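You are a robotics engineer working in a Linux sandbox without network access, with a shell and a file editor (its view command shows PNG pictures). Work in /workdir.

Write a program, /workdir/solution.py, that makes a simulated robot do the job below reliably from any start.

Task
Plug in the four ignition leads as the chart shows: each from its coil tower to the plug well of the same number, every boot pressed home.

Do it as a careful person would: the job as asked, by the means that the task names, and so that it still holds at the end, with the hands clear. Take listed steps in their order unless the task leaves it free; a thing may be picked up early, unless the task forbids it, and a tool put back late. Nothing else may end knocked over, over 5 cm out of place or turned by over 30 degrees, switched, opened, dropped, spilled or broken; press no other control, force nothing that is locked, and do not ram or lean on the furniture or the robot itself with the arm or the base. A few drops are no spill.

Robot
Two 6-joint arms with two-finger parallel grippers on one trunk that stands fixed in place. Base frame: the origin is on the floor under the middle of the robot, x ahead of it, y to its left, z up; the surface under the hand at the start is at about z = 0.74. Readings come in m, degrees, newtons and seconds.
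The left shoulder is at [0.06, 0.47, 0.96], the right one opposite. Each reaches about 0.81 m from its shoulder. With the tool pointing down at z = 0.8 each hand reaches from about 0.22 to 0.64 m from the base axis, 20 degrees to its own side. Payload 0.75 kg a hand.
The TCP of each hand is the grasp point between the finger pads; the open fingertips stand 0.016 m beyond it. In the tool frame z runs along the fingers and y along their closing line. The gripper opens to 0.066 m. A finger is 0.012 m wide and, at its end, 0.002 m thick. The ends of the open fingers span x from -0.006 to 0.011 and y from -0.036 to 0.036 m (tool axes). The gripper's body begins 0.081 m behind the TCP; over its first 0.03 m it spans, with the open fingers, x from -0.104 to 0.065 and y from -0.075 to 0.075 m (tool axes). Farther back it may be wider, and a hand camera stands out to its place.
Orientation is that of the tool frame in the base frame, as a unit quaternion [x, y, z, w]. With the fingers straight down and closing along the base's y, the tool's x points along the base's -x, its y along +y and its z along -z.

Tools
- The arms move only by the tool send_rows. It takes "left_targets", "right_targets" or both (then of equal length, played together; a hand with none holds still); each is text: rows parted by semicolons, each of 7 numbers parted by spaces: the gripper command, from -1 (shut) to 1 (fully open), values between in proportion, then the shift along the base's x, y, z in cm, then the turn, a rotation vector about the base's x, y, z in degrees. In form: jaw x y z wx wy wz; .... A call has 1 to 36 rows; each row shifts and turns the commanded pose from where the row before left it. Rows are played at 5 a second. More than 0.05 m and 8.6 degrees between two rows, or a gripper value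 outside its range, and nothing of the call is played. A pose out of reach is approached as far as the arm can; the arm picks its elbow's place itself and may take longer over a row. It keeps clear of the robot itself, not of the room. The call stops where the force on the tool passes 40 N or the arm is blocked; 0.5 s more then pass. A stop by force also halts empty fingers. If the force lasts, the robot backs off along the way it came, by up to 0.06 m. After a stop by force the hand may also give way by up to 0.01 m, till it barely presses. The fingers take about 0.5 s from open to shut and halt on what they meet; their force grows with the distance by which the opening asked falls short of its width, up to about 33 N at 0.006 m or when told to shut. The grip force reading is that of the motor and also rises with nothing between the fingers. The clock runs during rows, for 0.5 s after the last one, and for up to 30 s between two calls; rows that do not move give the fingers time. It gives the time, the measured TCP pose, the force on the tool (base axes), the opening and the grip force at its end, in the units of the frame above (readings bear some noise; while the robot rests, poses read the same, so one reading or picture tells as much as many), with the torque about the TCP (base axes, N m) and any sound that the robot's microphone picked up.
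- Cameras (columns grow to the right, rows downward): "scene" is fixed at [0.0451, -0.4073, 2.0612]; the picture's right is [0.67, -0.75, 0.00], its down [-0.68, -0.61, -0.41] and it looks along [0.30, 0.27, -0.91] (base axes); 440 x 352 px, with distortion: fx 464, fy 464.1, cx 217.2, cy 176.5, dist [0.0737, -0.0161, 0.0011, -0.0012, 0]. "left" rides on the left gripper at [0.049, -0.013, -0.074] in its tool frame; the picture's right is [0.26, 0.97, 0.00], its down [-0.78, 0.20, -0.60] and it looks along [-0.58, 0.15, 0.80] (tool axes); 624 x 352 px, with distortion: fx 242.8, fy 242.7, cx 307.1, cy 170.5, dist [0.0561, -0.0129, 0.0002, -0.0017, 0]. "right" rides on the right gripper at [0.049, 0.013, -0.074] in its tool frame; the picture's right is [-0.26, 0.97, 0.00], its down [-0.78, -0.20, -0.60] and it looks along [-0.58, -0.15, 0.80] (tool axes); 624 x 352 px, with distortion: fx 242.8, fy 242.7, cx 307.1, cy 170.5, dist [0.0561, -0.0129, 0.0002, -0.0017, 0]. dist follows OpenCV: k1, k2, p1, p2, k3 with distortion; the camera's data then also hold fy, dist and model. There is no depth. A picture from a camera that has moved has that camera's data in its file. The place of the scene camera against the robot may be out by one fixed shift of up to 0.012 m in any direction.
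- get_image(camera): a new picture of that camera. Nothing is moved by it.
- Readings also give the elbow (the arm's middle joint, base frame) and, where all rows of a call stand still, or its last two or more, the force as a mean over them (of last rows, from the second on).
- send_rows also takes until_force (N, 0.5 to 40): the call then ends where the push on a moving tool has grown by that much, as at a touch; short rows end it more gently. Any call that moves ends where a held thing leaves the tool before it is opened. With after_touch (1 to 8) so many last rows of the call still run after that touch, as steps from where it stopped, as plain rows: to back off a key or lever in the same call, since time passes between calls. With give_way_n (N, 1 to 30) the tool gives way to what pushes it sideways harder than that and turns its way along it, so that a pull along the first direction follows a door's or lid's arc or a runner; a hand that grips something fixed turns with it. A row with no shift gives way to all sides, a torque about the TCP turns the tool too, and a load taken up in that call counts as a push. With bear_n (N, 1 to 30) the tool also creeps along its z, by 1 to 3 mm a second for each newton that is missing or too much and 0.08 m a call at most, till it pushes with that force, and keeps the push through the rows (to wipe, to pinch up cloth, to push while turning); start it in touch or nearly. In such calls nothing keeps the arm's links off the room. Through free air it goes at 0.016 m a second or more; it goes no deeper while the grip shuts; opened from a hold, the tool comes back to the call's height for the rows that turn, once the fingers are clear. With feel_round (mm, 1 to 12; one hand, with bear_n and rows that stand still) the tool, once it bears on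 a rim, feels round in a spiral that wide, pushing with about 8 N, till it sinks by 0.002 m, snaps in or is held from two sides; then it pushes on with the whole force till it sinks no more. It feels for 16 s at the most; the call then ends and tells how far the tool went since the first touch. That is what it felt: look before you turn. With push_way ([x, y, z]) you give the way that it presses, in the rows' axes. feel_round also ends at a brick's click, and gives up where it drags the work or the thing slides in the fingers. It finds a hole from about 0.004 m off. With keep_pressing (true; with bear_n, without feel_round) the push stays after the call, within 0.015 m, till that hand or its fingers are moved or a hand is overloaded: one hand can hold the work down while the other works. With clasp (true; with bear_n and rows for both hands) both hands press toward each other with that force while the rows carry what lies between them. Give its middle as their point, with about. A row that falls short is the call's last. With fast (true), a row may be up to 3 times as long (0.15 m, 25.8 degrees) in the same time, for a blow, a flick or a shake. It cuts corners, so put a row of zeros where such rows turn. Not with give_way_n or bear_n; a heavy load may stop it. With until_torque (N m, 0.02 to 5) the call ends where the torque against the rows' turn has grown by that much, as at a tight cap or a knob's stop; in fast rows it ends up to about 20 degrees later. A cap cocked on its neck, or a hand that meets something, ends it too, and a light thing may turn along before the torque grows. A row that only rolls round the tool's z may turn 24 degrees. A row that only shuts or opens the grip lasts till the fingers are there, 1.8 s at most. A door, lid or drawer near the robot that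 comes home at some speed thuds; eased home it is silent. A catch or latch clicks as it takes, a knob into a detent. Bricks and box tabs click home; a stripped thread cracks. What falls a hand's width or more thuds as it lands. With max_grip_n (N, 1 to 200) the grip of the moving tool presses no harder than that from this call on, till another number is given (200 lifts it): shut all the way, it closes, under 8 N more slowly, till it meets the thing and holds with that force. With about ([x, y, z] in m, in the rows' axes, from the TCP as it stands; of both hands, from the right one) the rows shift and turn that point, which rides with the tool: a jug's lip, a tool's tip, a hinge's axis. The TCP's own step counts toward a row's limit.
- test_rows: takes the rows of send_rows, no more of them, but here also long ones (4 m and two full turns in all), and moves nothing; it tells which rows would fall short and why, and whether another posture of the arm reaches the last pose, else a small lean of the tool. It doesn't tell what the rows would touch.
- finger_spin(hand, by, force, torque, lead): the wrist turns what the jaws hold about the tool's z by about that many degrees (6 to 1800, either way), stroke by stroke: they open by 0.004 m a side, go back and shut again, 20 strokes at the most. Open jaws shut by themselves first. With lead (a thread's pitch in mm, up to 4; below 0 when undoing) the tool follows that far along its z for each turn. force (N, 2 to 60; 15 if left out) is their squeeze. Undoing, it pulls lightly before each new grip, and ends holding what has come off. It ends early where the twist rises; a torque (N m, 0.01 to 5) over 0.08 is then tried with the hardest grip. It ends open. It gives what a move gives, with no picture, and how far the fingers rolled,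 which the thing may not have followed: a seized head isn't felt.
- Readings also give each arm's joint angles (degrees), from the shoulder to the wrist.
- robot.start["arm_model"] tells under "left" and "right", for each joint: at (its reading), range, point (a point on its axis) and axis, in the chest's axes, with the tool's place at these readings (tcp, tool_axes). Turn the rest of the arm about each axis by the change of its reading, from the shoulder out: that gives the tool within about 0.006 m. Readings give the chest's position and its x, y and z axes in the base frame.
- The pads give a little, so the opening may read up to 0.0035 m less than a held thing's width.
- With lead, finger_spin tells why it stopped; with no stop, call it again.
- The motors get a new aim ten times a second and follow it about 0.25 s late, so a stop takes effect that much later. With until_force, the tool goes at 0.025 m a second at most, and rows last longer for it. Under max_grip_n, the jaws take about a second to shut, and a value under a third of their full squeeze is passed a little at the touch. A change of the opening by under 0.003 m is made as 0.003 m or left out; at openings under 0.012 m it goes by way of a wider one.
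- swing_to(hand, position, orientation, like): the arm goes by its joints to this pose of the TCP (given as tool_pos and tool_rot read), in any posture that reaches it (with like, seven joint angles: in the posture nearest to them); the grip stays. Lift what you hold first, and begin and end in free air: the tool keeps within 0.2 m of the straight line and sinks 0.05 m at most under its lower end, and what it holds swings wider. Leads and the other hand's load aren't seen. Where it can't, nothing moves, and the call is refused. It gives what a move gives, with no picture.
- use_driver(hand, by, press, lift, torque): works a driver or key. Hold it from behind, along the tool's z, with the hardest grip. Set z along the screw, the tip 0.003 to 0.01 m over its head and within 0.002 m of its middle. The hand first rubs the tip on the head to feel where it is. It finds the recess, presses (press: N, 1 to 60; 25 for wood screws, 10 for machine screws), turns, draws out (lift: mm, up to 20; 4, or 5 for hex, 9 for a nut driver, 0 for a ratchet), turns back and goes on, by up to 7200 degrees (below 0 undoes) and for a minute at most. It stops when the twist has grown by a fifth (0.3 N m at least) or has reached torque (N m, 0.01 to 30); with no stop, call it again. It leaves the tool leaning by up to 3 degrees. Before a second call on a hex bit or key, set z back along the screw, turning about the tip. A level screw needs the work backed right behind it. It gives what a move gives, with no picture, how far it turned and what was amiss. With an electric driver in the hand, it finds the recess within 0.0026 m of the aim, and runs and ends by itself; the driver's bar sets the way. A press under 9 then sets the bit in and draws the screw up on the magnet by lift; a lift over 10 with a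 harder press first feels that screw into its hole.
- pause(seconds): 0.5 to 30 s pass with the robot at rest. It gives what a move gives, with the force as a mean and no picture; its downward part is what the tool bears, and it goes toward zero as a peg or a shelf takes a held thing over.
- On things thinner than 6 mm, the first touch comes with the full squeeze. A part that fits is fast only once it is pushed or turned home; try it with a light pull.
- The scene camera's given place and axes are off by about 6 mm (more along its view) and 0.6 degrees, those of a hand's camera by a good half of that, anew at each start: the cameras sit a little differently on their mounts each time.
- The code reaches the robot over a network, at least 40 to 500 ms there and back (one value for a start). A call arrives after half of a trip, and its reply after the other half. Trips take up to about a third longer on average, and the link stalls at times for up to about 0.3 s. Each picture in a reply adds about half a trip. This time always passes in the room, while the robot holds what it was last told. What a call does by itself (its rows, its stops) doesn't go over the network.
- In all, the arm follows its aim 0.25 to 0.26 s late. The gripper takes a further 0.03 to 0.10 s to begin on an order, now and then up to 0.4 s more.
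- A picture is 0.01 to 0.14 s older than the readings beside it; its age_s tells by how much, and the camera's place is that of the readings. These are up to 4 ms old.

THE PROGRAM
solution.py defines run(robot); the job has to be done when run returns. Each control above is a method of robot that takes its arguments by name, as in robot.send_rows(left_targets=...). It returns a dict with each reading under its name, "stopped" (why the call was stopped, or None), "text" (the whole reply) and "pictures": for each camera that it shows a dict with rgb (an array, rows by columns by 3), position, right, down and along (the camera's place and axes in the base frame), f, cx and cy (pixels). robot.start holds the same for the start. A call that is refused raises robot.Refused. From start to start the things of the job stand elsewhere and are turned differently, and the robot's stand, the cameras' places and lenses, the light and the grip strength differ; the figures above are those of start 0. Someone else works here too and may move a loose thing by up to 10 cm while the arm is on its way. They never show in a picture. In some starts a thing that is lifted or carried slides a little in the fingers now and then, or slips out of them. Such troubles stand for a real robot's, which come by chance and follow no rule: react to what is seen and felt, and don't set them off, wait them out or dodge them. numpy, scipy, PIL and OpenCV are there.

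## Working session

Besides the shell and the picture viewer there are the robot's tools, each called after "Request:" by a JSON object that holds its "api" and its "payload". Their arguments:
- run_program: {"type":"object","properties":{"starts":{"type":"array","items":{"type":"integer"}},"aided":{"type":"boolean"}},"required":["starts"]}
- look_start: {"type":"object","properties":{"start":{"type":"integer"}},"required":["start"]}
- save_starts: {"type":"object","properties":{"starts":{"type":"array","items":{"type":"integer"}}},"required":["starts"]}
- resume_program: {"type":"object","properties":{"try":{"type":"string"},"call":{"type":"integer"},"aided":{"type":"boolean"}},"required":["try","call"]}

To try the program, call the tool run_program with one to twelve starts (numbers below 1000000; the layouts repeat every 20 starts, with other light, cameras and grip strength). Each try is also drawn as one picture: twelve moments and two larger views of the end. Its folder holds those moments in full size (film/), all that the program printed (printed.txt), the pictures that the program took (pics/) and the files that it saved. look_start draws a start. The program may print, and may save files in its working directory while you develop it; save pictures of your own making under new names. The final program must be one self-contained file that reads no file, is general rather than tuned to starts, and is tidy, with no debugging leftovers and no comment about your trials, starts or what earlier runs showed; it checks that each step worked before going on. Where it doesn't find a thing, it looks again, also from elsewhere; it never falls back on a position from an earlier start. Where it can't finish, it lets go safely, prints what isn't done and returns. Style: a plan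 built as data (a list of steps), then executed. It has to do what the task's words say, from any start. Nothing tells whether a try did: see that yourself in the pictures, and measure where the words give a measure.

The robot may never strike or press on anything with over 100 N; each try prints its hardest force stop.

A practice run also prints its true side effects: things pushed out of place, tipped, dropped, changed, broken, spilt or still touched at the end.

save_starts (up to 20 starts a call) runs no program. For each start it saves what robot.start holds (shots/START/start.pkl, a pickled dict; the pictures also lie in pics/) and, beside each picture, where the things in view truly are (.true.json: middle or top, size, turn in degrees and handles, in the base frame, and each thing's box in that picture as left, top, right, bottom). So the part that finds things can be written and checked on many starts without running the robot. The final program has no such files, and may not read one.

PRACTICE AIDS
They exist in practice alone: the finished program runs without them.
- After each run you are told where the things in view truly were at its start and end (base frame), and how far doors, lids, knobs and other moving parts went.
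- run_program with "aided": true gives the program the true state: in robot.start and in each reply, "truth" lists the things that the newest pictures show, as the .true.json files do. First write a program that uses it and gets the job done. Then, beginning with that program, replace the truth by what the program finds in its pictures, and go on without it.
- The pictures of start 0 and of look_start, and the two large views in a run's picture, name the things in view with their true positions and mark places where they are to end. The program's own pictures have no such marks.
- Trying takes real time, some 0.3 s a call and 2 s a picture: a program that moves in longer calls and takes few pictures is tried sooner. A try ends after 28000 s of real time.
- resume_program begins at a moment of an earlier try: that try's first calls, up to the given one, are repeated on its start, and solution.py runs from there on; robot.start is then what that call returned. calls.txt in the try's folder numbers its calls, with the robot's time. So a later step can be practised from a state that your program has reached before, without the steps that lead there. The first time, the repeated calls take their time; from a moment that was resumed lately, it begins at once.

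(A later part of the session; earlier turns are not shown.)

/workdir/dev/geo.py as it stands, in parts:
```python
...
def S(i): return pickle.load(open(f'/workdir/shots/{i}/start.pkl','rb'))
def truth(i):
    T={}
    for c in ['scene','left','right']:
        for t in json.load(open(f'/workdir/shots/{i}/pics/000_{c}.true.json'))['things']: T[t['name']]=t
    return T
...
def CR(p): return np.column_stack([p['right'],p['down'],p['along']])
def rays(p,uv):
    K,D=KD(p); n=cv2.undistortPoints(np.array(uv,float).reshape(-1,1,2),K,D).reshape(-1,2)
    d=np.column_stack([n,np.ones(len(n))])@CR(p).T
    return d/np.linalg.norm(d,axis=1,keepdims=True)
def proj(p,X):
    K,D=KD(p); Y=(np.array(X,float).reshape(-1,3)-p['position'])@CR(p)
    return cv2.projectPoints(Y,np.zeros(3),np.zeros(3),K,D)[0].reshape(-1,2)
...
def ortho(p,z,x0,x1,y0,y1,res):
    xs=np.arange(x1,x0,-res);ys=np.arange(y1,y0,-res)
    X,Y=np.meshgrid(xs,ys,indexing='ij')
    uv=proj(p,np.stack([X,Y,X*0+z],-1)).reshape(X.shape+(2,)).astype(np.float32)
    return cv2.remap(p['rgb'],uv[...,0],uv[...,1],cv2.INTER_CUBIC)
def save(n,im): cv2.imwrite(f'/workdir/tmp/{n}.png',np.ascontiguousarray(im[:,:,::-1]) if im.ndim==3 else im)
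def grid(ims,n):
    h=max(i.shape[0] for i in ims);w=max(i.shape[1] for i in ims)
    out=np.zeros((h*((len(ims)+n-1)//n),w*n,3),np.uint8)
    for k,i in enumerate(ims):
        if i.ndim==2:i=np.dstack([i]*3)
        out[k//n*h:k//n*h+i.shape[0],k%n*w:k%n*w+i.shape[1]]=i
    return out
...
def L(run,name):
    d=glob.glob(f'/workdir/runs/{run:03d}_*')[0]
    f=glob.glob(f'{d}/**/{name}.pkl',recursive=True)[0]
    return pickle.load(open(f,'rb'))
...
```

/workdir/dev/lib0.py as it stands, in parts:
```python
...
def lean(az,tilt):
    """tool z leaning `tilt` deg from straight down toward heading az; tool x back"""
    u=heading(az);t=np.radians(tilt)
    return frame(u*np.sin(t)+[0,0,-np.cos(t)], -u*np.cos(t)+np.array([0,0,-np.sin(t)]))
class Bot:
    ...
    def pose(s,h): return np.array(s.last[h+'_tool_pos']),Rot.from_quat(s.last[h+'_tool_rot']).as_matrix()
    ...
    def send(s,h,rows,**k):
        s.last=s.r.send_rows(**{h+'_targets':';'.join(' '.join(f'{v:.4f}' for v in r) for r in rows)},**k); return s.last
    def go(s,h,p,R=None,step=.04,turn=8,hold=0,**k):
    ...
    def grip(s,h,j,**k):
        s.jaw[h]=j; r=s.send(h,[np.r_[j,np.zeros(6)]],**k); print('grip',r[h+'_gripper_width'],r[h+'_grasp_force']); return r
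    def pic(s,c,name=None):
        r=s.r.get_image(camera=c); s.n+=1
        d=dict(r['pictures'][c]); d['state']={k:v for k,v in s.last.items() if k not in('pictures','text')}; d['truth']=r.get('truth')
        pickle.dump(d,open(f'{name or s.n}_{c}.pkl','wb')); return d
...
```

View /workdir/tmp/a.png

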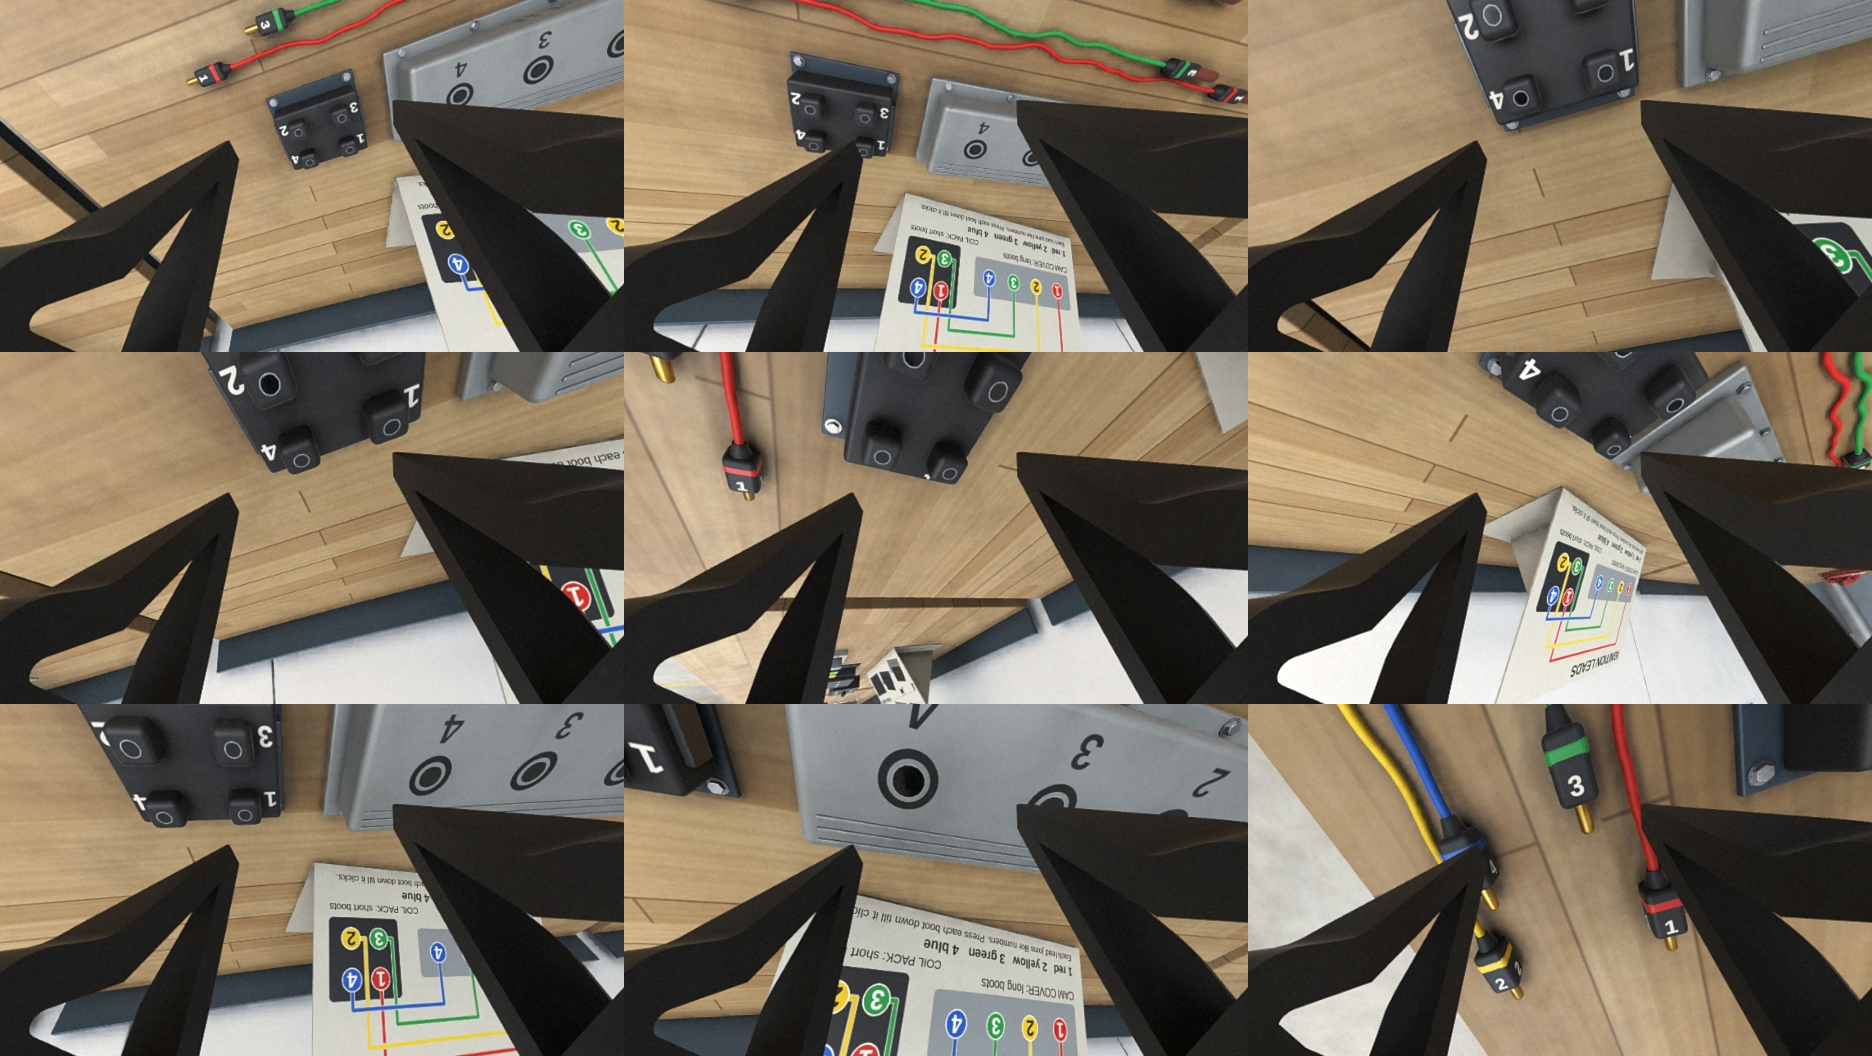

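View /workdir/tmp/b.png

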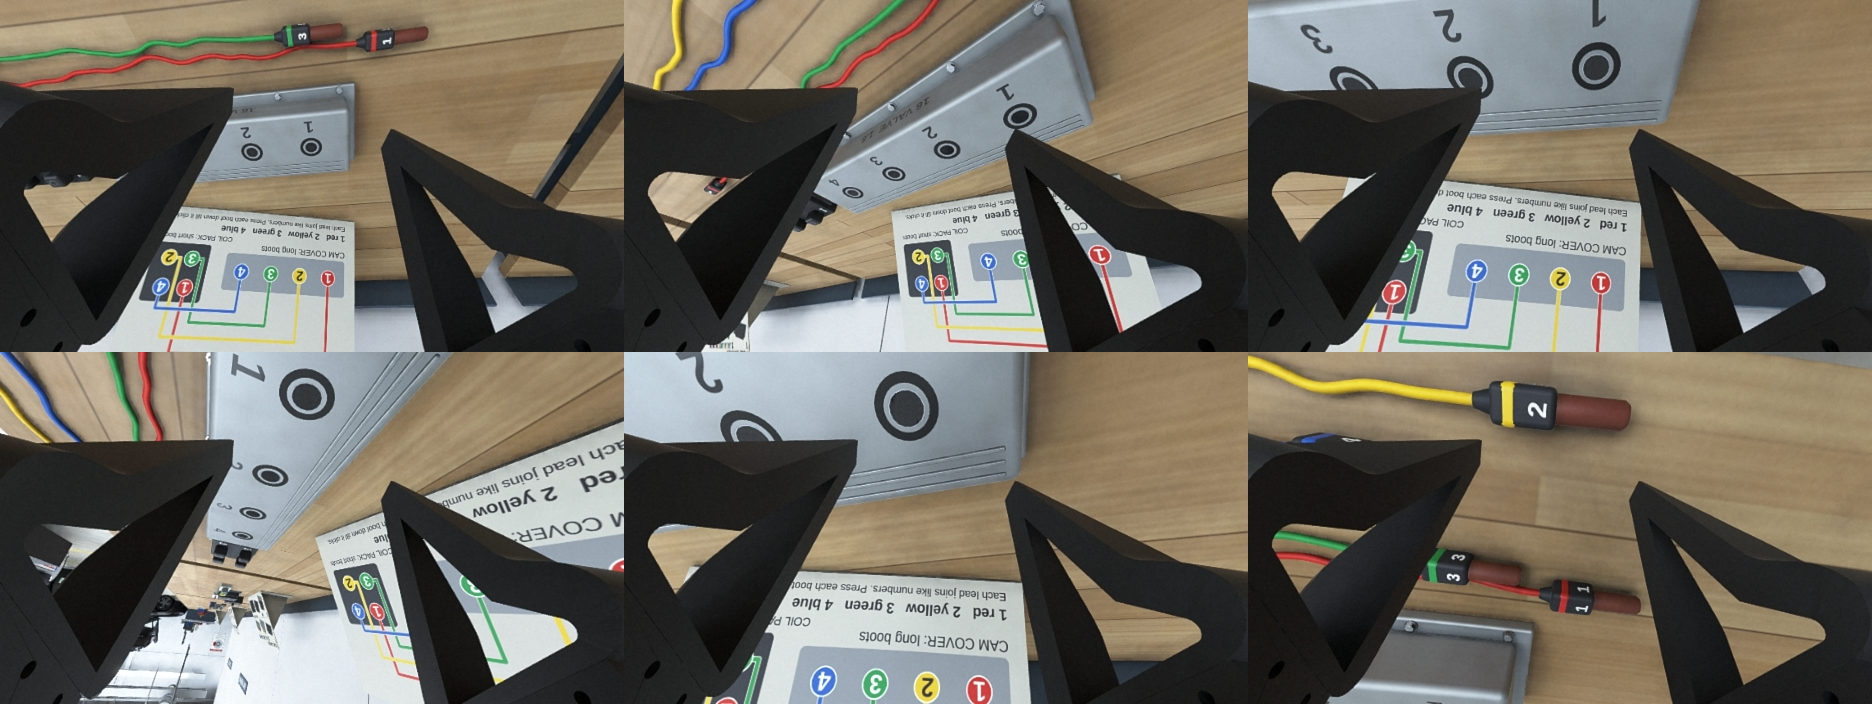

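```bash
cd /workdir/dev; cat > ba.py <<'E'
from geo import *
from scipy.optimize import least_squares
from scipy.ndimage import map_coordinates as mc
O={'r0':dict(T2=(298,132),T3=(342,117),T4=(310,162),T1=(349,149),W4=(460,95),W3=(538,71),rp=(186,81),rc=(231,67),gp=(244,31),gc=(293,15)),
'r1':dict(T2=(185,109),T3=(240,118),T4=(188,146),W4=(351,149)),
'r2':dict(T2=(245,15),T4=(273,98),T1=(358,73)),
'r3':dict(T2=(269,32),T4=(301,108),T1=(391,74)),
'r4':dict(T2=(258,105),T4=(325,121),T1=(374,39)),
'r5':dict(T4=(311,62),T1=(364,96),T3=(427,53)),
'r6':dict(T2=(130,44),T3=(232,45),T4=(164,113),T1=(245,111),W4=(430,71),W3=(533,66)),
'r7':dict(W4=(283,75)),
'l0':dict(W1=(311,147),W2=(252,152),Gt=(343,29),Gc=(275,37),Rt=(428,33),Rc=(357,42)),
'l1':dict(W1=(396,116),W2=(323,149),W3=(270,174),W4=(229,193)),
'l2':dict(W1=(348,66),W2=(222,77)),
'l3':dict(W1=(306,42),W2=(269,123),W3=(252,161),W4=(242,183)),
'l4':dict(W1=(282,53)),
's_r':dict(W4=(375.3,164.7),T3=(288,181),T1=(297,200),T2=(255.5,190),T4=(266,209),rp=(167,150.5),rc=(202,139),gp=(211.5,117),gc=(249,105),bp=(165,76.5),bc=(207,62),yp=(105,83),yc=(146,67)),
's_l':dict(W1=(313,208.3),W2=(267.3,200.3),W3=(218.3,192),Gt=(362,142),Gc=(315,130.5),Bt=(346,88.5),Bc=(290,75.5),Yt=(430,74.5),Yc=(372,63),Rc=(367,151),gc=(42,63)),
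'c1':dict(T2=(300,120),T3=(381,94),T4=(319,180),T1=(394,158.5),rp=(128,47),rc=(200,21)),
}
P={k:L(4,k+('_right' if k[0]=='r' else '_left')) for k in O if k[0] in 'rl'}
P['s_r']=S(0)['pictures']['right'];P['s_l']=S(0)['pictures']['left'];P['c1']=L(3,'coil_top_right')
T=truth(0);B={}
for c in ['red','yellow','green','blue']:
    a=np.array(T[c+' long boot']['centre'])+[0,0,.0005];b=np.array(T[c+' short boot']['centre'])+[0,0,.0005];e=np.array(T[c+' ignition lead']['corners'])
    da=a-e[0];da[2]=0;da/=np.linalg.norm(da);db=b-e[1];db[2]=0;db/=np.linalg.norm(db)
    B[c[0].upper()+'t']=a+da*.043;B[c[0].upper()+'c']=a-da*.043;B[c[0]+'p']=b+db*.0315;B[c[0]+'c']=b-db*.0315
def pts(s):
    D=dict(B)
    for k in range(4): D[f'W{k+1}']=s[:3]-[0,k*s[3],0]
    c=s[:3]+s[4:7]
    for n,(a,b) in dict(T1=(1,1),T4=(1,-1),T3=(-1,1),T2=(-1,-1)).items(): D[n]=c+[a*s[7]/2,b*s[8]/2,0]
    return D
def cam(p,v):
    R=Rot.from_rotvec(v[3:]).as_matrix()@CR(p);q=dict(p);q.update(position=p['position']+v[:3],right=R[:,0],down=R[:,1],along=R[:,2]);return q
keys=list(O)
def res(x):
    D=pts(x[:9]);r=[]
    for i,k in enumerate(keys):
        v=x[12+6*i:18+6*i];q=cam(P[k],v)
        r+=list((proj(q,[D[n] for n in O[k]])-list(O[k].values())).ravel()/.7)
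        r+=list(v[:3]/.012)+list(v[3:]/.07)
    return np.array(r)
x=np.r_[.57,.145,.8,.09,0,-.46,.01,.05,.06,.0045,.017,.012,np.zeros(6*len(keys))]
x=least_squares(res,x,loss='soft_l1',x_scale=.01).x;print(x[:9],np.abs(res(x)).mean())
ang=np.linspace(0,2*np.pi,40,endpoint=False);E=np.column_stack([np.cos(ang),np.sin(ang),0*ang])
for it in range(4):
    D=pts(x[:9]);M=[]
    for i,k in enumerate(keys):
        q=cam(P[k],x[12+6*i:18+6*i]);g=P[k]['rgb'].astype(float).mean(2)
        for n in O[k]:
            for j,pol in ({'T':[(9,0)],'W':[(10,1),(11,-1)]}.get(n[0],[]) if n[1].isdigit() else []):
                a=proj(q,D[n]+E*x[j]);t=proj(q,D[n]+(E+np.cross([0,0,1],E)*.01)*x[j])-a;t/=np.linalg.norm(t,axis=1)[:,None]
                N=np.column_stack([t[:,1],-t[:,0]]);N*=np.sign(((a-proj(q,D[n]))*N).sum(1))[:,None]
                s=np.arange(-2.5,2.51,.1);U=a[:,None]+N[:,None]*s[None,:,None]
                f=lambda o:mc(g,[U[...,1]+o*N[:,1:2],U[...,0]+o*N[:,:1]],order=3,mode='nearest')
                v=2*f(0)-f(1.3)-f(-1.3) if pol==0 else pol*(f(.7)-f(-.7))
                b=v.argmax(1);ok=(v.max(1)>8)&(b>0)&(b<len(s)-1)
                M.append((i,n,j,E[ok],U[np.arange(40),b][ok],N[ok]))
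    def res2(x):
        D=pts(x[:9]);r=[res(x)];Q=[cam(P[k],x[12+6*i:18+6*i]) for i,k in enumerate(keys)]
        for i,n,j,e,u,N in M:
            if len(e): r.append(((proj(Q[i],D[n]+e*x[j])-u)*N).sum(1)/.3)
        return np.concatenate(r)
    x=least_squares(res2,x,loss='soft_l1',x_scale=.01,max_nfev=8).x;print(x[:12],np.abs(res2(x)).mean())
Q={}
for i,k in enumerate(keys):
    v=x[12+6*i:18+6*i];Q[k]=cam(P[k],v)
    if 'state' in P[k]:
        h='left' if k[0]=='l' else 'right';tp=np.array(P[k]['state'][h+'_tool_pos']);R=Rot.from_quat(P[k]['state'][h+'_tool_rot']).as_matrix()
        dt=Q[k]['position']+Rot.from_rotvec(v[3:]).apply(tp-P[k]['position'])-tp
        print(k,'cam',(v[:3]*1000).round(1),'rot',np.degrees(v[3:]).round(1),'rot(tool)',np.degrees(v[3:]@R).round(1),'tcp',(dt*1000).round(1),P[k]['state'][h+'_joint angles'])
pickle.dump((x[:12],Q),open('../tmp/ba.pkl','wb'))
E
time python3 ba.py
```

```text
[ 0.5639  0.1336  0.8021  0.0871  0.0008 -0.4359  0.0039  0.0476  0.0579] 0.368219036028396
[ 0.5639  0.1336  0.8021  0.0871  0.0008 -0.4359  0.0039  0.0476  0.0579  0.355   0.6887 -0.1083] 2.749905382363303
[ 0.5639  0.1336  0.8021  0.0871  0.0008 -0.4359  0.0039  0.0476  0.0579  0.355   0.6887 -0.1083] 2.749905382363303
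[ 0.5639  0.1336  0.8021  0.0871  0.0008 -0.4359  0.0039  0.0476  0.0579  0.355   0.6887 -0.1083] 2.749905382363303
[ 0.5639  0.1336  0.8021  0.0871  0.0008 -0.4359  0.0039  0.0476  0.0579  0.355   0.6887 -0.1083] 2.749905382363303
r0 cam [5.  0.8 0.1] rot [ 4.7 -0.9 -2.6] rot(tool) [-4.9 -0.9  2.2] tcp [ 5.8  5.2 -0.1] [20.4, 17.3, 0.0, 74.4, 1.8, 92.9, 20.8]
r1 cam [ 1.9  2.4 -0.7] rot [ 5.4 -0.4 -2.8] rot(tool) [-4.5 -3.   2.8] tcp [3.1 7.  1.1] [30.1, 20.4, 0.0, 73.8, 0.8, 86.5, 0.2]
r2 cam [ 3.  12.2 -4. ] rot [ 3.8 -1.4 -1. ] rot(tool) [-3.9 -1.4  0.3] tcp [ 4.8 17.  -3.8] [13.8, 58.7, 0.0, 25.9, 2.6, 105.2, 14.0]
r3 cam [-0.1  2.2  2.4] rot [ 4.5 -1.7 -4.2] rot(tool) [-3.4 -1.7  5.1] tcp [0.7 2.2 3.4] [17.0, 29.7, 0.0, 84.5, -4.4, 53.1, 18.9]
r4 cam [-3.7  3.5 -1.3] rot [ 4.4 -2.  -2.8] rot(tool) [-3.1  2.1  4.1] tcp [-4.8  5.9 -4.8] [26.1, 34.4, 0.0, 76.1, -21.7, 66.0, 83.9]
r5 cam [ -2.2  -7.3 -12.2] rot [ 6.4 -4.  -4.2] rot(tool) [ 1.9 -7.6  3.6] tcp [ 5.2 -6.4 -2. ] [4.6, 29.8, 0.0, 84.6, 26.2, 54.8, -68.6]
r6 cam [-0.1  3.1  0.8] rot [ 4.9 -1.  -3.7] rot(tool) [-3.5 -2.7  4.4] tcp [1.8 4.6 2.9] [25.3, 31.1, 0.0, 74.4, -0.3, 64.4, 5.0]
r7 cam [-0.9 16.9  0.6] rot [3.2 0.2 0.9] rot(tool) [-3.  -1.5 -0.7] tcp [-1.4 21.7  1.5] [32.8, 62.0, 0.0, 25.5, 0.2, 88.0, 2.7]
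l0 cam [ 3.3 -3.7  1.5] rot [-0.9 -1.7 -1.3] rot(tool) [ 0.2 -1.9  1.3] tcp [ 5.4 -5.9  3. ] [40.6, 25.2, 0.0, 61.4, 0.8, 93.7, 20.4]
l1 cam [ 1.2 -6.7  3.7] rot [-0.4 -1.8 -1.5] rot(tool) [-0.7 -1.4  1.8] tcp [ 1.8 -8.5  5.6] [39.9, 24.1, 0.0, 80.7, 4.0, 62.2, -11.5]
l2 cam [ 2.6 -3.4  2.9] rot [-0.9 -1.3 -1.4] rot(tool) [ 0.7 -1.5  1.3] tcp [ 3.7 -5.9  4.4] [36.1, 50.5, 0.0, 41.9, -1.8, 78.4, 16.0]
l3 cam [ 1.6 -6.7  1.3] rot [-0.  -0.4 -0.7] rot(tool) [-0.  -0.1  0.8] tcp [ 1.  -7.   1.5] [23.3, 44.7, 0.0, 60.4, 28.7, 62.6, -67.4]
l4 cam [ 4.  -6.4  2.2] rot [-1.6 -1.1 -0.1] rot(tool) [ 1.  -1.7  0.1] tcp [ 5.4 -8.4  3.7] [30.4, 68.3, 0.0, 14.5, 2.4, 93.8, 4.4]
c1 cam [-6.4  4.  -6.2] rot [ 3.4 -3.3 -2.7] rot(tool) [-4.1 -3.3  1.3] tcp [-1.9  8.1 -5.5] [13.6, 51.2, 0.0, 41.3, 5.2, 106.7, 14.6]
real	0m9.232s
user	0m13.648s
sys	0m0.123s
```

```bash
cd /workdir/dev; sed -i 's/^ang=np.linspace/x[9:12]=[.0047,.0165,.0115]\nang=np.linspace/' ba.py; time python3 ba.py; python3 - <<'E'
from geo import *
x,Q=pickle.load(open('../tmp/ba.pkl','rb'))
w=x[:3];c=w+x[4:7]
a=ortho(Q['l4'],w[2],w[0]-.06,w[0]+.06,w[1]-.06,w[1]+.06,.0003)
w4=w-[0,3*x[3],0]
b=ortho(Q['r7'],w[2],w4[0]-.06,w4[0]+.06,w4[1]-.06,w4[1]+.06,.0003)
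d=ortho(Q['r6'],c[2],c[0]-.06,c[0]+.06,c[1]-.06,c[1]+.06,.0003)
e=ortho(Q['c1'],c[2],c[0]-.06,c[0]+.06,c[1]-.06,c[1]+.06,.0003)
save('a',grid([a,b,d,e],4))
E
```

```text
[ 0.5639  0.1336  0.8021  0.0871  0.0008 -0.4359  0.0039  0.0476  0.0579] 0.368219036028396
[ 0.5643  0.1333  0.8022  0.0872  0.0004 -0.4356  0.0041  0.0475  0.0577  0.0048  0.0157  0.0113] 0.7307803715070961
[ 0.5643  0.1332  0.8022  0.0871  0.0004 -0.4356  0.0042  0.0475  0.0577  0.0048  0.0157  0.0113] 0.6933404219495636
[ 0.5654  0.1335  0.7999  0.0877 -0.0007 -0.4374  0.0056  0.0474  0.0574  0.0047  0.0159  0.0114] 0.45506969654811014
[ 0.5651  0.1334  0.8003  0.0876 -0.0001 -0.4369  0.005   0.0477  0.0576  0.0048  0.0158  0.0114] 0.3736252046350638
r0 cam [-2.4  1.3 -4.3] rot [ 4.5 -2.3 -2.9] rot(tool) [-4.8 -2.3  2.5] tcp [ 0.2  5.2 -3.4] [20.4, 17.3, 0.0, 74.4, 1.8, 92.9, 20.8]
r1 cam [-4.8  1.9 -5.6] rot [ 5.2 -1.8 -2.9] rot(tool) [-3.6 -4.2  2.8] tcp [-1.6  6.1 -2.5] [30.1, 20.4, 0.0, 73.8, 0.8, 86.5, 0.2]
r2 cam [ 0.3 12.8 -5.5] rot [ 3.4 -2.5 -1.2] rot(tool) [-3.5 -2.5  0.6] tcp [ 3.6 16.8 -4.5] [13.8, 58.7, 0.0, 25.9, 2.6, 105.2, 14.0]
r3 cam [-2.5  0.3 -2.1] rot [ 4.6 -3.1 -3.7] rot(tool) [-3.6 -3.2  4.7] tcp [-0.   0.7  0.5] [17.0, 29.7, 0.0, 84.5, -4.4, 53.1, 18.9]
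r4 cam [-4.1 -0.5 -0.5] rot [ 5.5 -2.  -2.4] rot(tool) [-3.9  3.   4. ] tcp [-4.8  3.3 -5.2] [26.1, 34.4, 0.0, 76.1, -21.7, 66.0, 83.9]
r5 cam [-3.3 -2.6 -2.7] rot [ 2.9 -2.9 -5.5] rot(tool) [ 3.3 -4.1  4.4] tcp [ 4.6 -5.4  3. ] [4.6, 29.8, 0.0, 84.6, 26.2, 54.8, -68.6]
r6 cam [-2.7  1.3 -2.7] rot [ 4.9 -2.  -3.6] rot(tool) [-3.2 -3.7  4.2] tcp [0.3 2.9 0.5] [25.3, 31.1, 0.0, 74.4, -0.3, 64.4, 5.0]
r7 cam [-3.1 10.1 -3.9] rot [ 5.2 -1.1  0.9] rot(tool) [-4.  -3.5 -0.6] tcp [-2.1 17.1 -1. ] [32.8, 62.0, 0.0, 25.5, 0.2, 88.0, 2.7]
l0 cam [-0.9 -6.7 -0.4] rot [-0.4 -2.5 -1. ] rot(tool) [-0.5 -2.5  1. ] tcp [ 2.2 -8.1  1.8] [40.6, 25.2, 0.0, 61.4, 0.8, 93.7, 20.4]
l1 cam [-0.1 -6.   2.2] rot [-0.6 -2.  -1.3] rot(tool) [-0.8 -1.7  1.6] tcp [ 0.9 -7.8  4.5] [39.9, 24.1, 0.0, 80.7, 4.0, 62.2, -11.5]
l2 cam [-0.9 -4.9  1.4] rot [-0.4 -2.3 -1.4] rot(tool) [-0.2 -2.3  1.5] tcp [ 1.4 -6.8  3.9] [36.1, 50.5, 0.0, 41.9, -1.8, 78.4, 16.0]
l3 cam [-2.6 -4.1  1.9] rot [ 0.3 -2.3 -0.6] rot(tool) [-1.7 -0.1  1.6] tcp [-1.8 -4.2  2.5] [23.3, 44.7, 0.0, 60.4, 28.7, 62.6, -67.4]
l4 cam [-0.3 -9.1  2.2] rot [-0.  -2.7 -0.5] rot(tool) [-1.1 -2.4  0.7] tcp [ 2.9 -9.6  4.8] [30.4, 68.3, 0.0, 14.5, 2.4, 93.8, 4.4]
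c1 cam [-5.   1.9 -7. ] rot [ 3.7 -3.  -2.8] rot(tool) [-4.5 -2.9  1.3] tcp [-1.   6.5 -6.5] [13.6, 51.2, 0.0, 41.3, 5.2, 106.7, 14.6]
real	0m14.966s
user	0m20.556s
sys	0m0.085s
```

View /workdir/tmp/a.png

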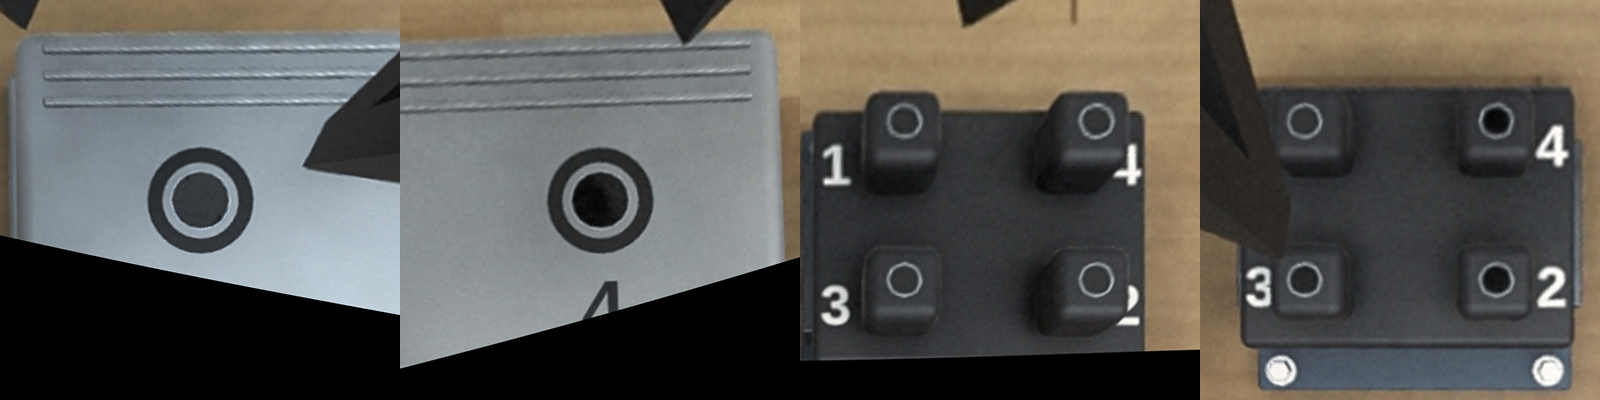

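```bash
cd /workdir/dev; python3 - <<'E'
from geo import *
def fix(p,h,rv,dt):
    tp=np.array(p['state'][h+'_tool_pos']);R=Rot.from_rotvec(rv,degrees=True).as_matrix();C=R@CR(p)
    q=dict(p);q.update(position=tp+np.array(dt)/1000+R@(p['position']-tp),right=C[:,0],down=C[:,1],along=C[:,2]);return q
ims=[]
for p,h,c in [(L(4,'r8_right'),'right',(.42,-.325)),(L(3,'short_right'),'right',(.42,-.325)),(L(4,'l5_left'),'left',(.304,.197)),(L(4,'l6_left'),'left',(.304,.197))]:
    q=fix(p,h,[4.7,-2.3,-3.2] if h=='right' else [-.3,-2.3,-1.1],[0,4,-2] if h=='right' else [1,-7,3])
    print(q['position'])
    im=ortho(q,.7535,c[0]-.025,c[0]+.025,c[1]-.06,c[1]+.06,.00015).copy()
    for k in range(0,121,10): cv2.line(im,(int(k/.15),0),(int(k/.15),15),(255,255,255))
    ims.append(im)
save('a',grid(ims,2))
E
```

```text
[ 0.4141 -0.3192  0.887 ]
[ 0.395  -0.3201  0.8852]
[0.2887 0.1995 0.9011]
[0.3083 0.2056 0.9001]
```

View /workdir/tmp/a.png

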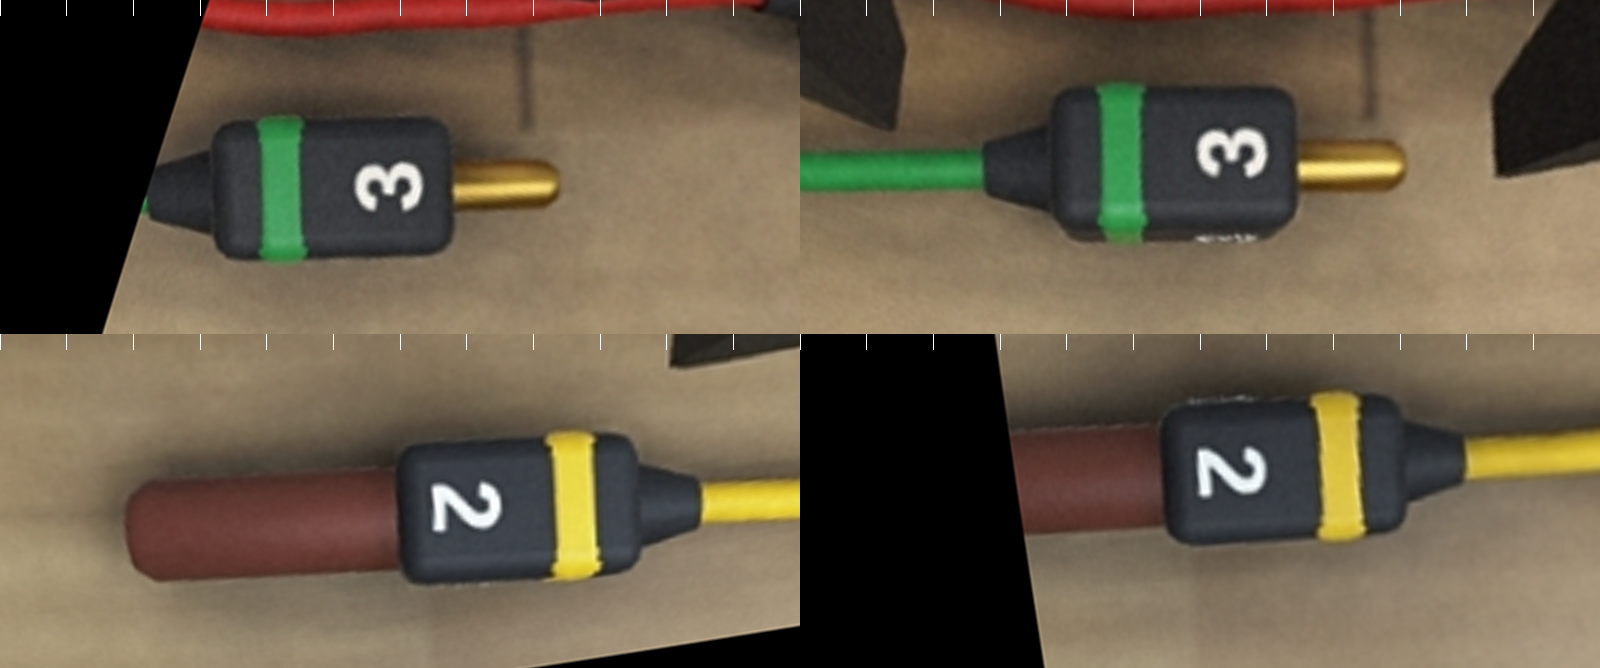

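```bash
cd /workdir; cat >> dev/lib0.py <<'E'
ERR={'right':(Rot.from_rotvec([4.7,-2.3,-3.2],degrees=True).as_matrix(),np.array([0,.004,-.002])),'left':(Rot.from_rotvec([-.3,-2.3,-1.1],degrees=True).as_matrix(),np.array([.001,-.007,.003]))}
def tocmd(h,p,R): return np.array(p)-ERR[h][1],ERR[h][0].T@R
def settle(b,h,p,R,tol=.0006,n=8,gain=1.):
    for i in range(n):
        q,Q=b.pose(h); e=p-q; w=Rot.from_matrix(R@Q.T).as_rotvec(degrees=True)
        print('   settle',(e*1000).round(1),w.round(1),b.last[h+'_contact_force'])
        if np.linalg.norm(e)<tol and np.linalg.norm(w)<.7: break
        b.send(h,[np.r_[b.jaw[h],e*100*gain,w*gain]])
        b.cmd[h]=(b.cmd[h][0]+e*gain,Rot.from_rotvec(w*gain,degrees=True).as_matrix()@b.cmd[h][1])
def goto(b,h,p,R,pt=(0,0,0),fine=False,**k):
    p,R=tocmd(h,np.array(p)-R@np.array(pt),R); r=b.go(h,p,R,**k)
    if fine: settle(b,h,p,R)
    return r
def showt(b,name):
    for t in b.last['truth']:
        if name in t['name']: print('   TRUE',t['name'],t['centre'],t.get('yaw'),t.get('tilt'))
E
cat > dev/e3.py <<'E'
def run(robot):
    b=Bot(robot); h='right'; th=52
    G=np.array([.0025,0,.007]); pin=np.array([np.sin(np.radians(th)),0,np.cos(np.radians(th))])
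    b.go('left',[.35,.2,1.0],lean(-30,0))
    R=lean(90,-(90-th)); c=np.array([.42,-.3245,.75])
    b.jaw[h]=0.0
    goto(b,h,c+[0,0,.06],R,G); b.pic(h,'p0')
    goto(b,h,c+[0,0,.025],R,G,fine=True); b.pic(h,'p1')
    p,Rc=b.cmd[h]
    r=b.go(h,p-[0,0,.035],Rc,step=.005,until_force=4); b.pic(h,'p2')
    b.grip(h,-1); b.pic(h,'p3'); showt(b,'green')
    goto(b,h,c+[0,0,.10],R,G); b.pic(h,'p4')
    goto(b,h,c+[0.03,0.02,.15],lean(90,0),G)
    R2=lean(45,th); T=np.array([.5412,-.2747,.805])
    goto(b,h,[.47,-.30,.90],lean(60,th),G); b.pic(h,'p5'); b.pic('scene','p5')
    goto(b,h,T+[-.02,-.02,.07],R2,G,fine=True); b.pic(h,'p6'); showt(b,'green')
    goto(b,h,T+[0,0,.042],R2,G,fine=True); b.pic(h,'p7'); showt(b,'green')
    goto(b,'left',[.44,-.1,.92],lean(-60,35)); b.pic('left','p7')
E
cat dev/lib0.py dev/e3.py > solution.py
```

```text
(no output)
```

Request:
{"api": "run_program", "payload": {"starts": [0], "aided": true}}

```text
start 0: the program ran to its end; ended at 30 s after 34 calls; force stops 0; side effects: none; picture: runs/005_start0/film.png
truly, at the start (base frame, m): red ignition lead middle [0.449, -0.093, 0.744]; red long boot middle [0.447, 0.248, 0.75], turned -91.0 degrees; red short boot middle [0.45, -0.422, 0.75], turned 91.0 degrees; yellow ignition lead middle [0.317, -0.123, 0.744]; yellow long boot middle [0.304, 0.197, 0.75], turned -84.0 degrees; yellow short boot middle [0.33, -0.432, 0.75], turned -134.0 degrees; green ignition lead middle [0.425, -0.096, 0.745]; green long boot middle [0.43, 0.145, 0.75], turned -92.0 degrees; green short boot middle [0.42, -0.325, 0.75], turned -101.0 degrees; blue ignition lead middle [0.349, -0.139, 0.745]; blue long boot middle [0.35, 0.087, 0.75], turned -93.0 degrees; blue short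 boot middle [0.347, -0.353, 0.75], turned 83.0 degrees
truly, at the end (base frame, m): red ignition lead middle [0.449, -0.093, 0.744]; yellow ignition lead middle [0.317, -0.123, 0.744]; yellow long boot middle [0.304, 0.197, 0.75], turned -84.0 degrees; yellow short boot middle [0.33, -0.432, 0.75], turned -134.0 degrees; green ignition lead middle [0.425, -0.096, 0.745]; green long boot middle [0.43, 0.145, 0.75], turned -92.0 degrees; green short boot middle [0.422, -0.326, 0.75], turned 152.0 degrees; blue ignition lead middle [0.349, -0.139, 0.745]; blue long boot middle [0.35, 0.087, 0.75], turned -93.0 degrees; blue short boot middle [0.347, -0.353, 0.75], turned 83.0 degrees; lead chart middle [0.853, -0.021, 0.873], turned -104.0 degrees
ight_gripper_width: 0.0325
right_grasp_force: 0.1
right_joint angles: [38.5, 42.6, 0.0, 92.9, -33.7, 76.7, -38.0]
right_elbow: [0.253, -0.3161, 1.1409]
right joints allow a turn about the tool's z of: [210.0, -130.0]
chest position: [-0.0003, 0.0002, 0.96]
chest axes: [[1.0, 0.0, 0.0002], [0.0, 1.0, -0.0001], [-0.0002, 0.0001, 1.0]]
stopped in row 2 (right hand): the force on the tool changed by as much as was asked; the commanded pose now lies on the row's line, as far along as the tool got
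grip 0.0 26.0
   TRUE green ignition lead [0.425, -0.096, 0.745] None None
   TRUE green long boot [0.43, 0.145, 0.75] -92.0 90
   TRUE green short boot [0.422, -0.326, 0.75] -179.0 90
right go [ 0.42   -0.3222  0.856 ] err mm [ 0.3 -2.5 -6.8] deg [-0.6  0.9  0.3] F [0.2, 0.0, -3.3] J [38.1, 34.2, 0.0, 92.7, -32.8, 84.4, -44.1] None t 13.6
right go [ 0.45  -0.306  0.909] err mm [-2.3 -3.  -9.1] deg [-0.7  1.6 -0.1] F [1.5, 1.3, -2.5] J [24.2, 21.2, 0.0, 92.4, -3.7, 72.1, -67.7] None t 15.4
right go [ 0.468  -0.3074  0.9083] err mm [ 1.6  1.8 -4.2] deg [-0.4  0.5 -0.1] F [4.8, 0.8, -1.5] J [5.9, 12.2, 0.0, 119.2, 66.7, 41.5, -107.2] None t 17.7
right go [ 0.5184 -0.3015  0.8833] err mm [-0.1  0.1  0.1] deg [-0.1  0.5 -0.2] F [-4.9, -1.5, 2.5] J [9.9, 17.6, 0.0, 116.0, 77.5, 26.6, -105.2] None t 19.1
   settle [ 0.1 -0.1 -0.1] [ 0.1 -0.5  0.2] [-4.9, -1.5, 2.5]
   TRUE green ignition lead [0.425, -0.096, 0.745] None None
   TRUE green long boot [0.43, 0.145, 0.75] -92.0 90
   TRUE green short boot [0.422, -0.326, 0.75] 152.0 90
right go [ 0.5384 -0.2815  0.8553] err mm [-0.9  0.6  0.1] deg [-0.2  0.5 -0.2] F [-3.7, -1.8, 2.1] J [12.4, 24.5, 0.0, 111.4, 83.3, 24.3, -109.6] None t 20.1
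   settle [ 0.9 -0.6 -0.1] [ 0.2 -0.5  0.2] [-3.7, -1.8, 2.1]
   settle [-2.4 -1.3 -0.9] [-0.1  0.5  0.2] [-1.4, 0.5, 2.5]
   settle [-1.9 -0.9 -0.4] [-0.1  0.5  0.3] [1.5, 0.9, 1.6]
   settle [1.  1.5 1.9] [-0.  -0.4 -0.2] [-0.5, 0.8, 0.2]
   settle [0.2 1.6 1.8] [-0.1 -0.1  0.2] [3.5, 0.3, -0.3]
   settle [2.7 0.7 3.6] [ 0.1 -0.9  0. ] [-1.7, -0.6, -0.8]
   settle [1.3 0.3 2.2] [ 0.3  0.1 -0.5] [1.3, -0.1, -1.8]
   settle [-0.1 -0.1  1. ] [-0.1 -0.3  0.2] [-1.4, -1.3, -2.0]
   TRUE green ignition lead [0.425, -0.096, 0.745] None None
   TRUE green long boot [0.43, 0.145, 0.75] -92.0 90
   TRUE green short boot [0.422, -0.326, 0.75] 152.0 90
left go [ 0.439 -0.093  0.917] err mm [-4.8  3.8 -8.7] deg [ 1.1  2.  -0.3] F [-8.1, 10.5, 0.5] J [54.8, 50.8, 0.0, 43.9, 5.9, 54.1, -5.7] None t 29.4
```

```bash
cd /workdir/dev; grep -E "go \[|settle|stopped" ../runs/005_start0/printed.txt | head -14| cut -c1-220; python3 - <<'E'
from geo import *
save('a',grid([L(5,n+'_right')['rgb'] for n in ['p0','p1','p2','p3','p6','p7']],3))
E
```

```text
left go [0.35 0.2  1.  ] err mm [ 0.7 -1.6 -2. ] deg [0.1 1.5 0.3] F [6.3, -5.3, 1.0] J [42.6, 9.0, 0.0, 90.5, 1.0, 81.7, 12.7] None t 1.4
right go [ 0.42   -0.3222  0.816 ] err mm [-0.9  0.2  5.2] deg [ 0.7  0.9 -1.3] F [0.9, 1.4, 2.6] J [37.8, 37.4, 0.0, 92.5, -31.5, 81.4, -41.7] None t 4.6
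right go [ 0.42   -0.3222  0.781 ] err mm [-2.1  0.3  5.3] deg [ 0.4  1.1 -1. ] F [-2.9, -1.1, 5.8] J [38.0, 41.8, 0.0, 92.5, -32.1, 77.9, -39.5] None t 5.7
   settle [ 2.1 -0.3 -5.3] [-0.4 -1.1  1. ] [-2.9, -1.1, 5.8]
   settle [-0.8 -0.3 -2. ] [0.  0.5 0. ] [-1.2, 0.2, 9.0]
   settle [ 0.1 -0.4 -0.8] [ 0.1  0.3 -0.1] [-1.3, 0.5, 9.4]
   settle [ 0.6 -0.1 -0.3] [-0.1  0.1 -0.2] [-2.1, -0.2, 10.2]
   settle [ 0.6 -0.2  0.1] [ 0.  -0.  -0.3] [-4.2, -2.4, 11.9]
   settle [ 0.5 -0.1  0.1] [ 0.  -0.  -0.3] [-5.9, -0.6, 11.5]
right go [ 0.4226 -0.3236  0.7376] err mm [-2.7  1.7 43.2] deg [-0.1  0.1 -0.3] F [-0.4, 1.7, 6.1] J [38.5, 42.6, 0.0, 92.9, -33.7, 76.7, -38.0] stopped in row 2 (right hand): the force on the tool changed by as much as 
stopped in row 2 (right hand): the force on the tool changed by as much as was asked; the commanded pose now lies on the row's line, as far along as the tool got
right go [ 0.42   -0.3222  0.856 ] err mm [ 0.3 -2.5 -6.8] deg [-0.6  0.9  0.3] F [0.2, 0.0, -3.3] J [38.1, 34.2, 0.0, 92.7, -32.8, 84.4, -44.1] None t 13.6
right go [ 0.45  -0.306  0.909] err mm [-2.3 -3.  -9.1] deg [-0.7  1.6 -0.1] F [1.5, 1.3, -2.5] J [24.2, 21.2, 0.0, 92.4, -3.7, 72.1, -67.7] None t 15.4
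right go [ 0.468  -0.3074  0.9083] err mm [ 1.6  1.8 -4.2] deg [-0.4  0.5 -0.1] F [4.8, 0.8, -1.5] J [5.9, 12.2, 0.0, 119.2, 66.7, 41.5, -107.2] None t 17.7
```

View /workdir/tmp/a.png

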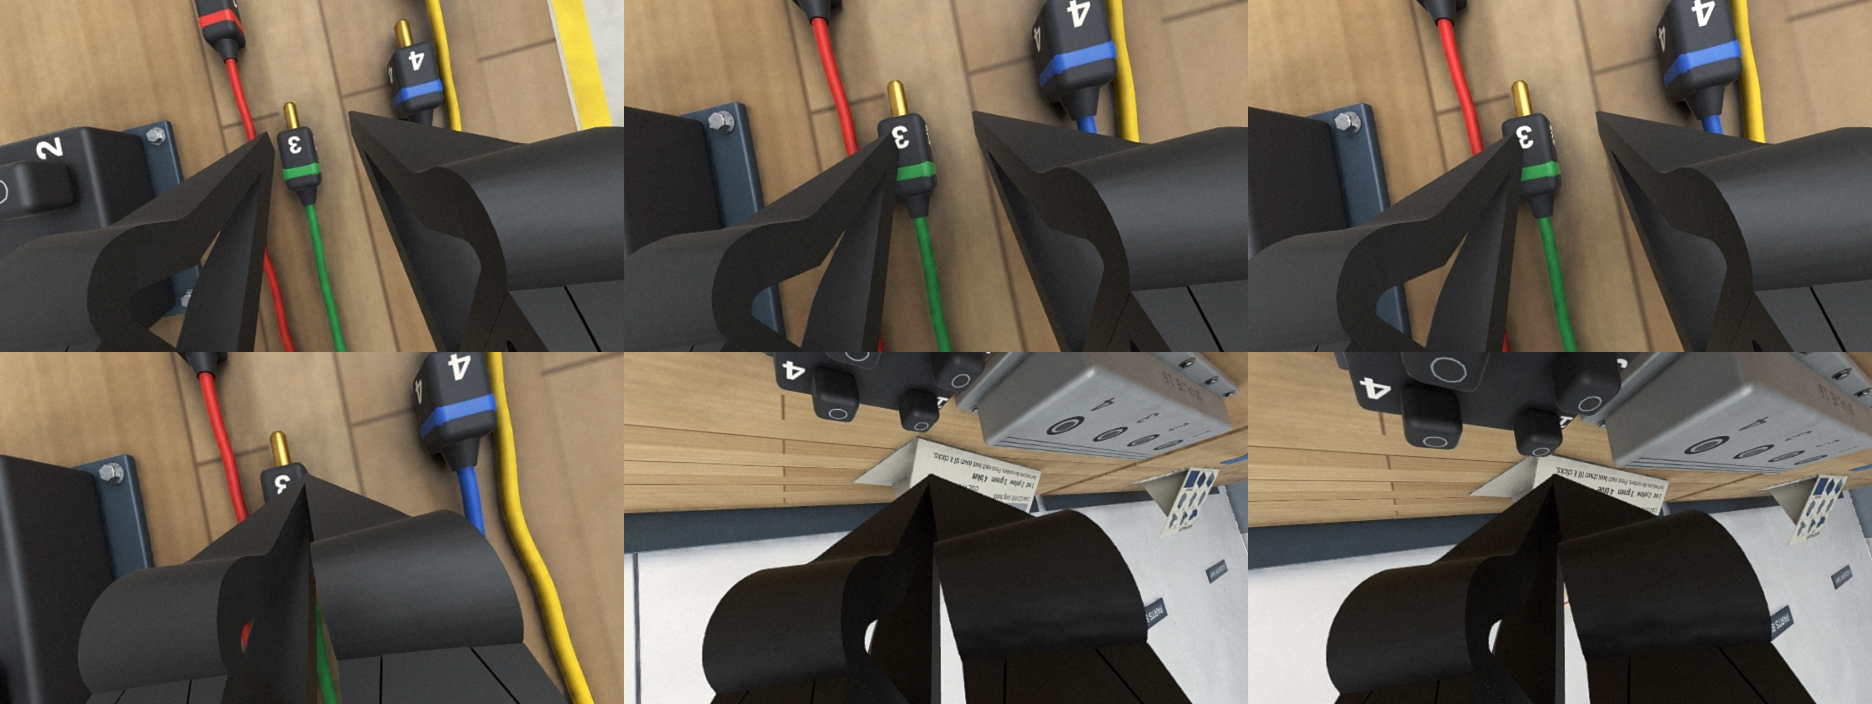

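```bash
cd /workdir/dev; python3 - <<'E'
from geo import *
from scipy.optimize import least_squares
for n,uv in [('p0',[(290,102),(310,205)]),('p1',[(271,81),(296,216)])]:
    p=L(5,n+'_right');st=p['state'];tp=np.array(st['right_tool_pos']);R=Rot.from_quat(st['right_tool_rot']).as_matrix()
    d=rays(p,uv)@R;o=(p['position']-tp)@R
    th=np.radians(52)
    def f(x):
        a=np.array([np.sin(th),x[2],np.cos(th)]);return (d[0]*x[0]-d[1]*x[1]-a*.063)
    x=least_squares(f,[.1,.1,0]).x
    A,B=o+d[0]*x[0],o+d[1]*x[1];c=(A+B)/2
    print(o,'centre tool',c,'world(read)',tp+R@c,x)
E
cd ..; sed -i 's/c=np.array(\[.42,-.3245,.75\])/c=np.array([.42,-.3245,.75])+OFF/; s/^def run/OFF=np.array([0,0,0.])\ndef run/' dev/e3.py
```

```text
[ 0.0488  0.0123 -0.0737] centre tool [-0.026  -0.0122  0.0494] world(read) [ 0.4286 -0.3353  0.7664] [0.153  0.146  0.0084]
[ 0.0486  0.0123 -0.0741] centre tool [-0.0051 -0.0132  0.0216] world(read) [ 0.4325 -0.3322  0.7611] [0.1212 0.1125 0.0184]
```

```bash
cd /workdir; cat > dev/e3.py <<'E'
OFF=np.array([.0125,-.001,0.])
def run(robot):
    b=Bot(robot); h='right'; th=52
    G=np.array([.0025,0,.007]); pin=np.array([np.sin(np.radians(th)),0,np.cos(np.radians(th))])
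    b.go('left',[.35,.2,1.0],lean(-30,0))
    R=lean(90,-(90-th)); c=np.array([.42,-.3245,.75])+OFF
    b.jaw[h]=0.0
    goto(b,h,c+[0,0,.06],R,G)
    goto(b,h,c+[0,0,.025],R,G); b.pic(h,'p1')
    for z in (.015,.01,.005,0,-.005):
        goto(b,h,c+[0,0,z],R,G)
    b.pic(h,'p2')
    b.grip(h,-1); b.pic(h,'p3'); showt(b,'green')
    goto(b,h,c+[0,0,.10],R,G); b.pic(h,'p4')
    goto(b,h,c+[0.03,0.02,.15],lean(90,0),G)
    R2=lean(45,th); T=np.array([.5412,-.2747,.805])
    goto(b,h,[.47,-.30,.90],lean(60,th),G); b.pic(h,'p5'); b.pic('scene','p5')
    goto(b,h,T+[-.02,-.02,.07],R2,G); b.pic(h,'p6'); showt(b,'green')
    goto(b,h,T+[0,0,.042],R2,G); b.pic(h,'p7'); showt(b,'green')
    goto(b,'left',[.44,-.1,.92],lean(-60,35)); b.pic('left','p7')
E
cat dev/lib0.py dev/e3.py > solution.py
```

```text
(no output)
```

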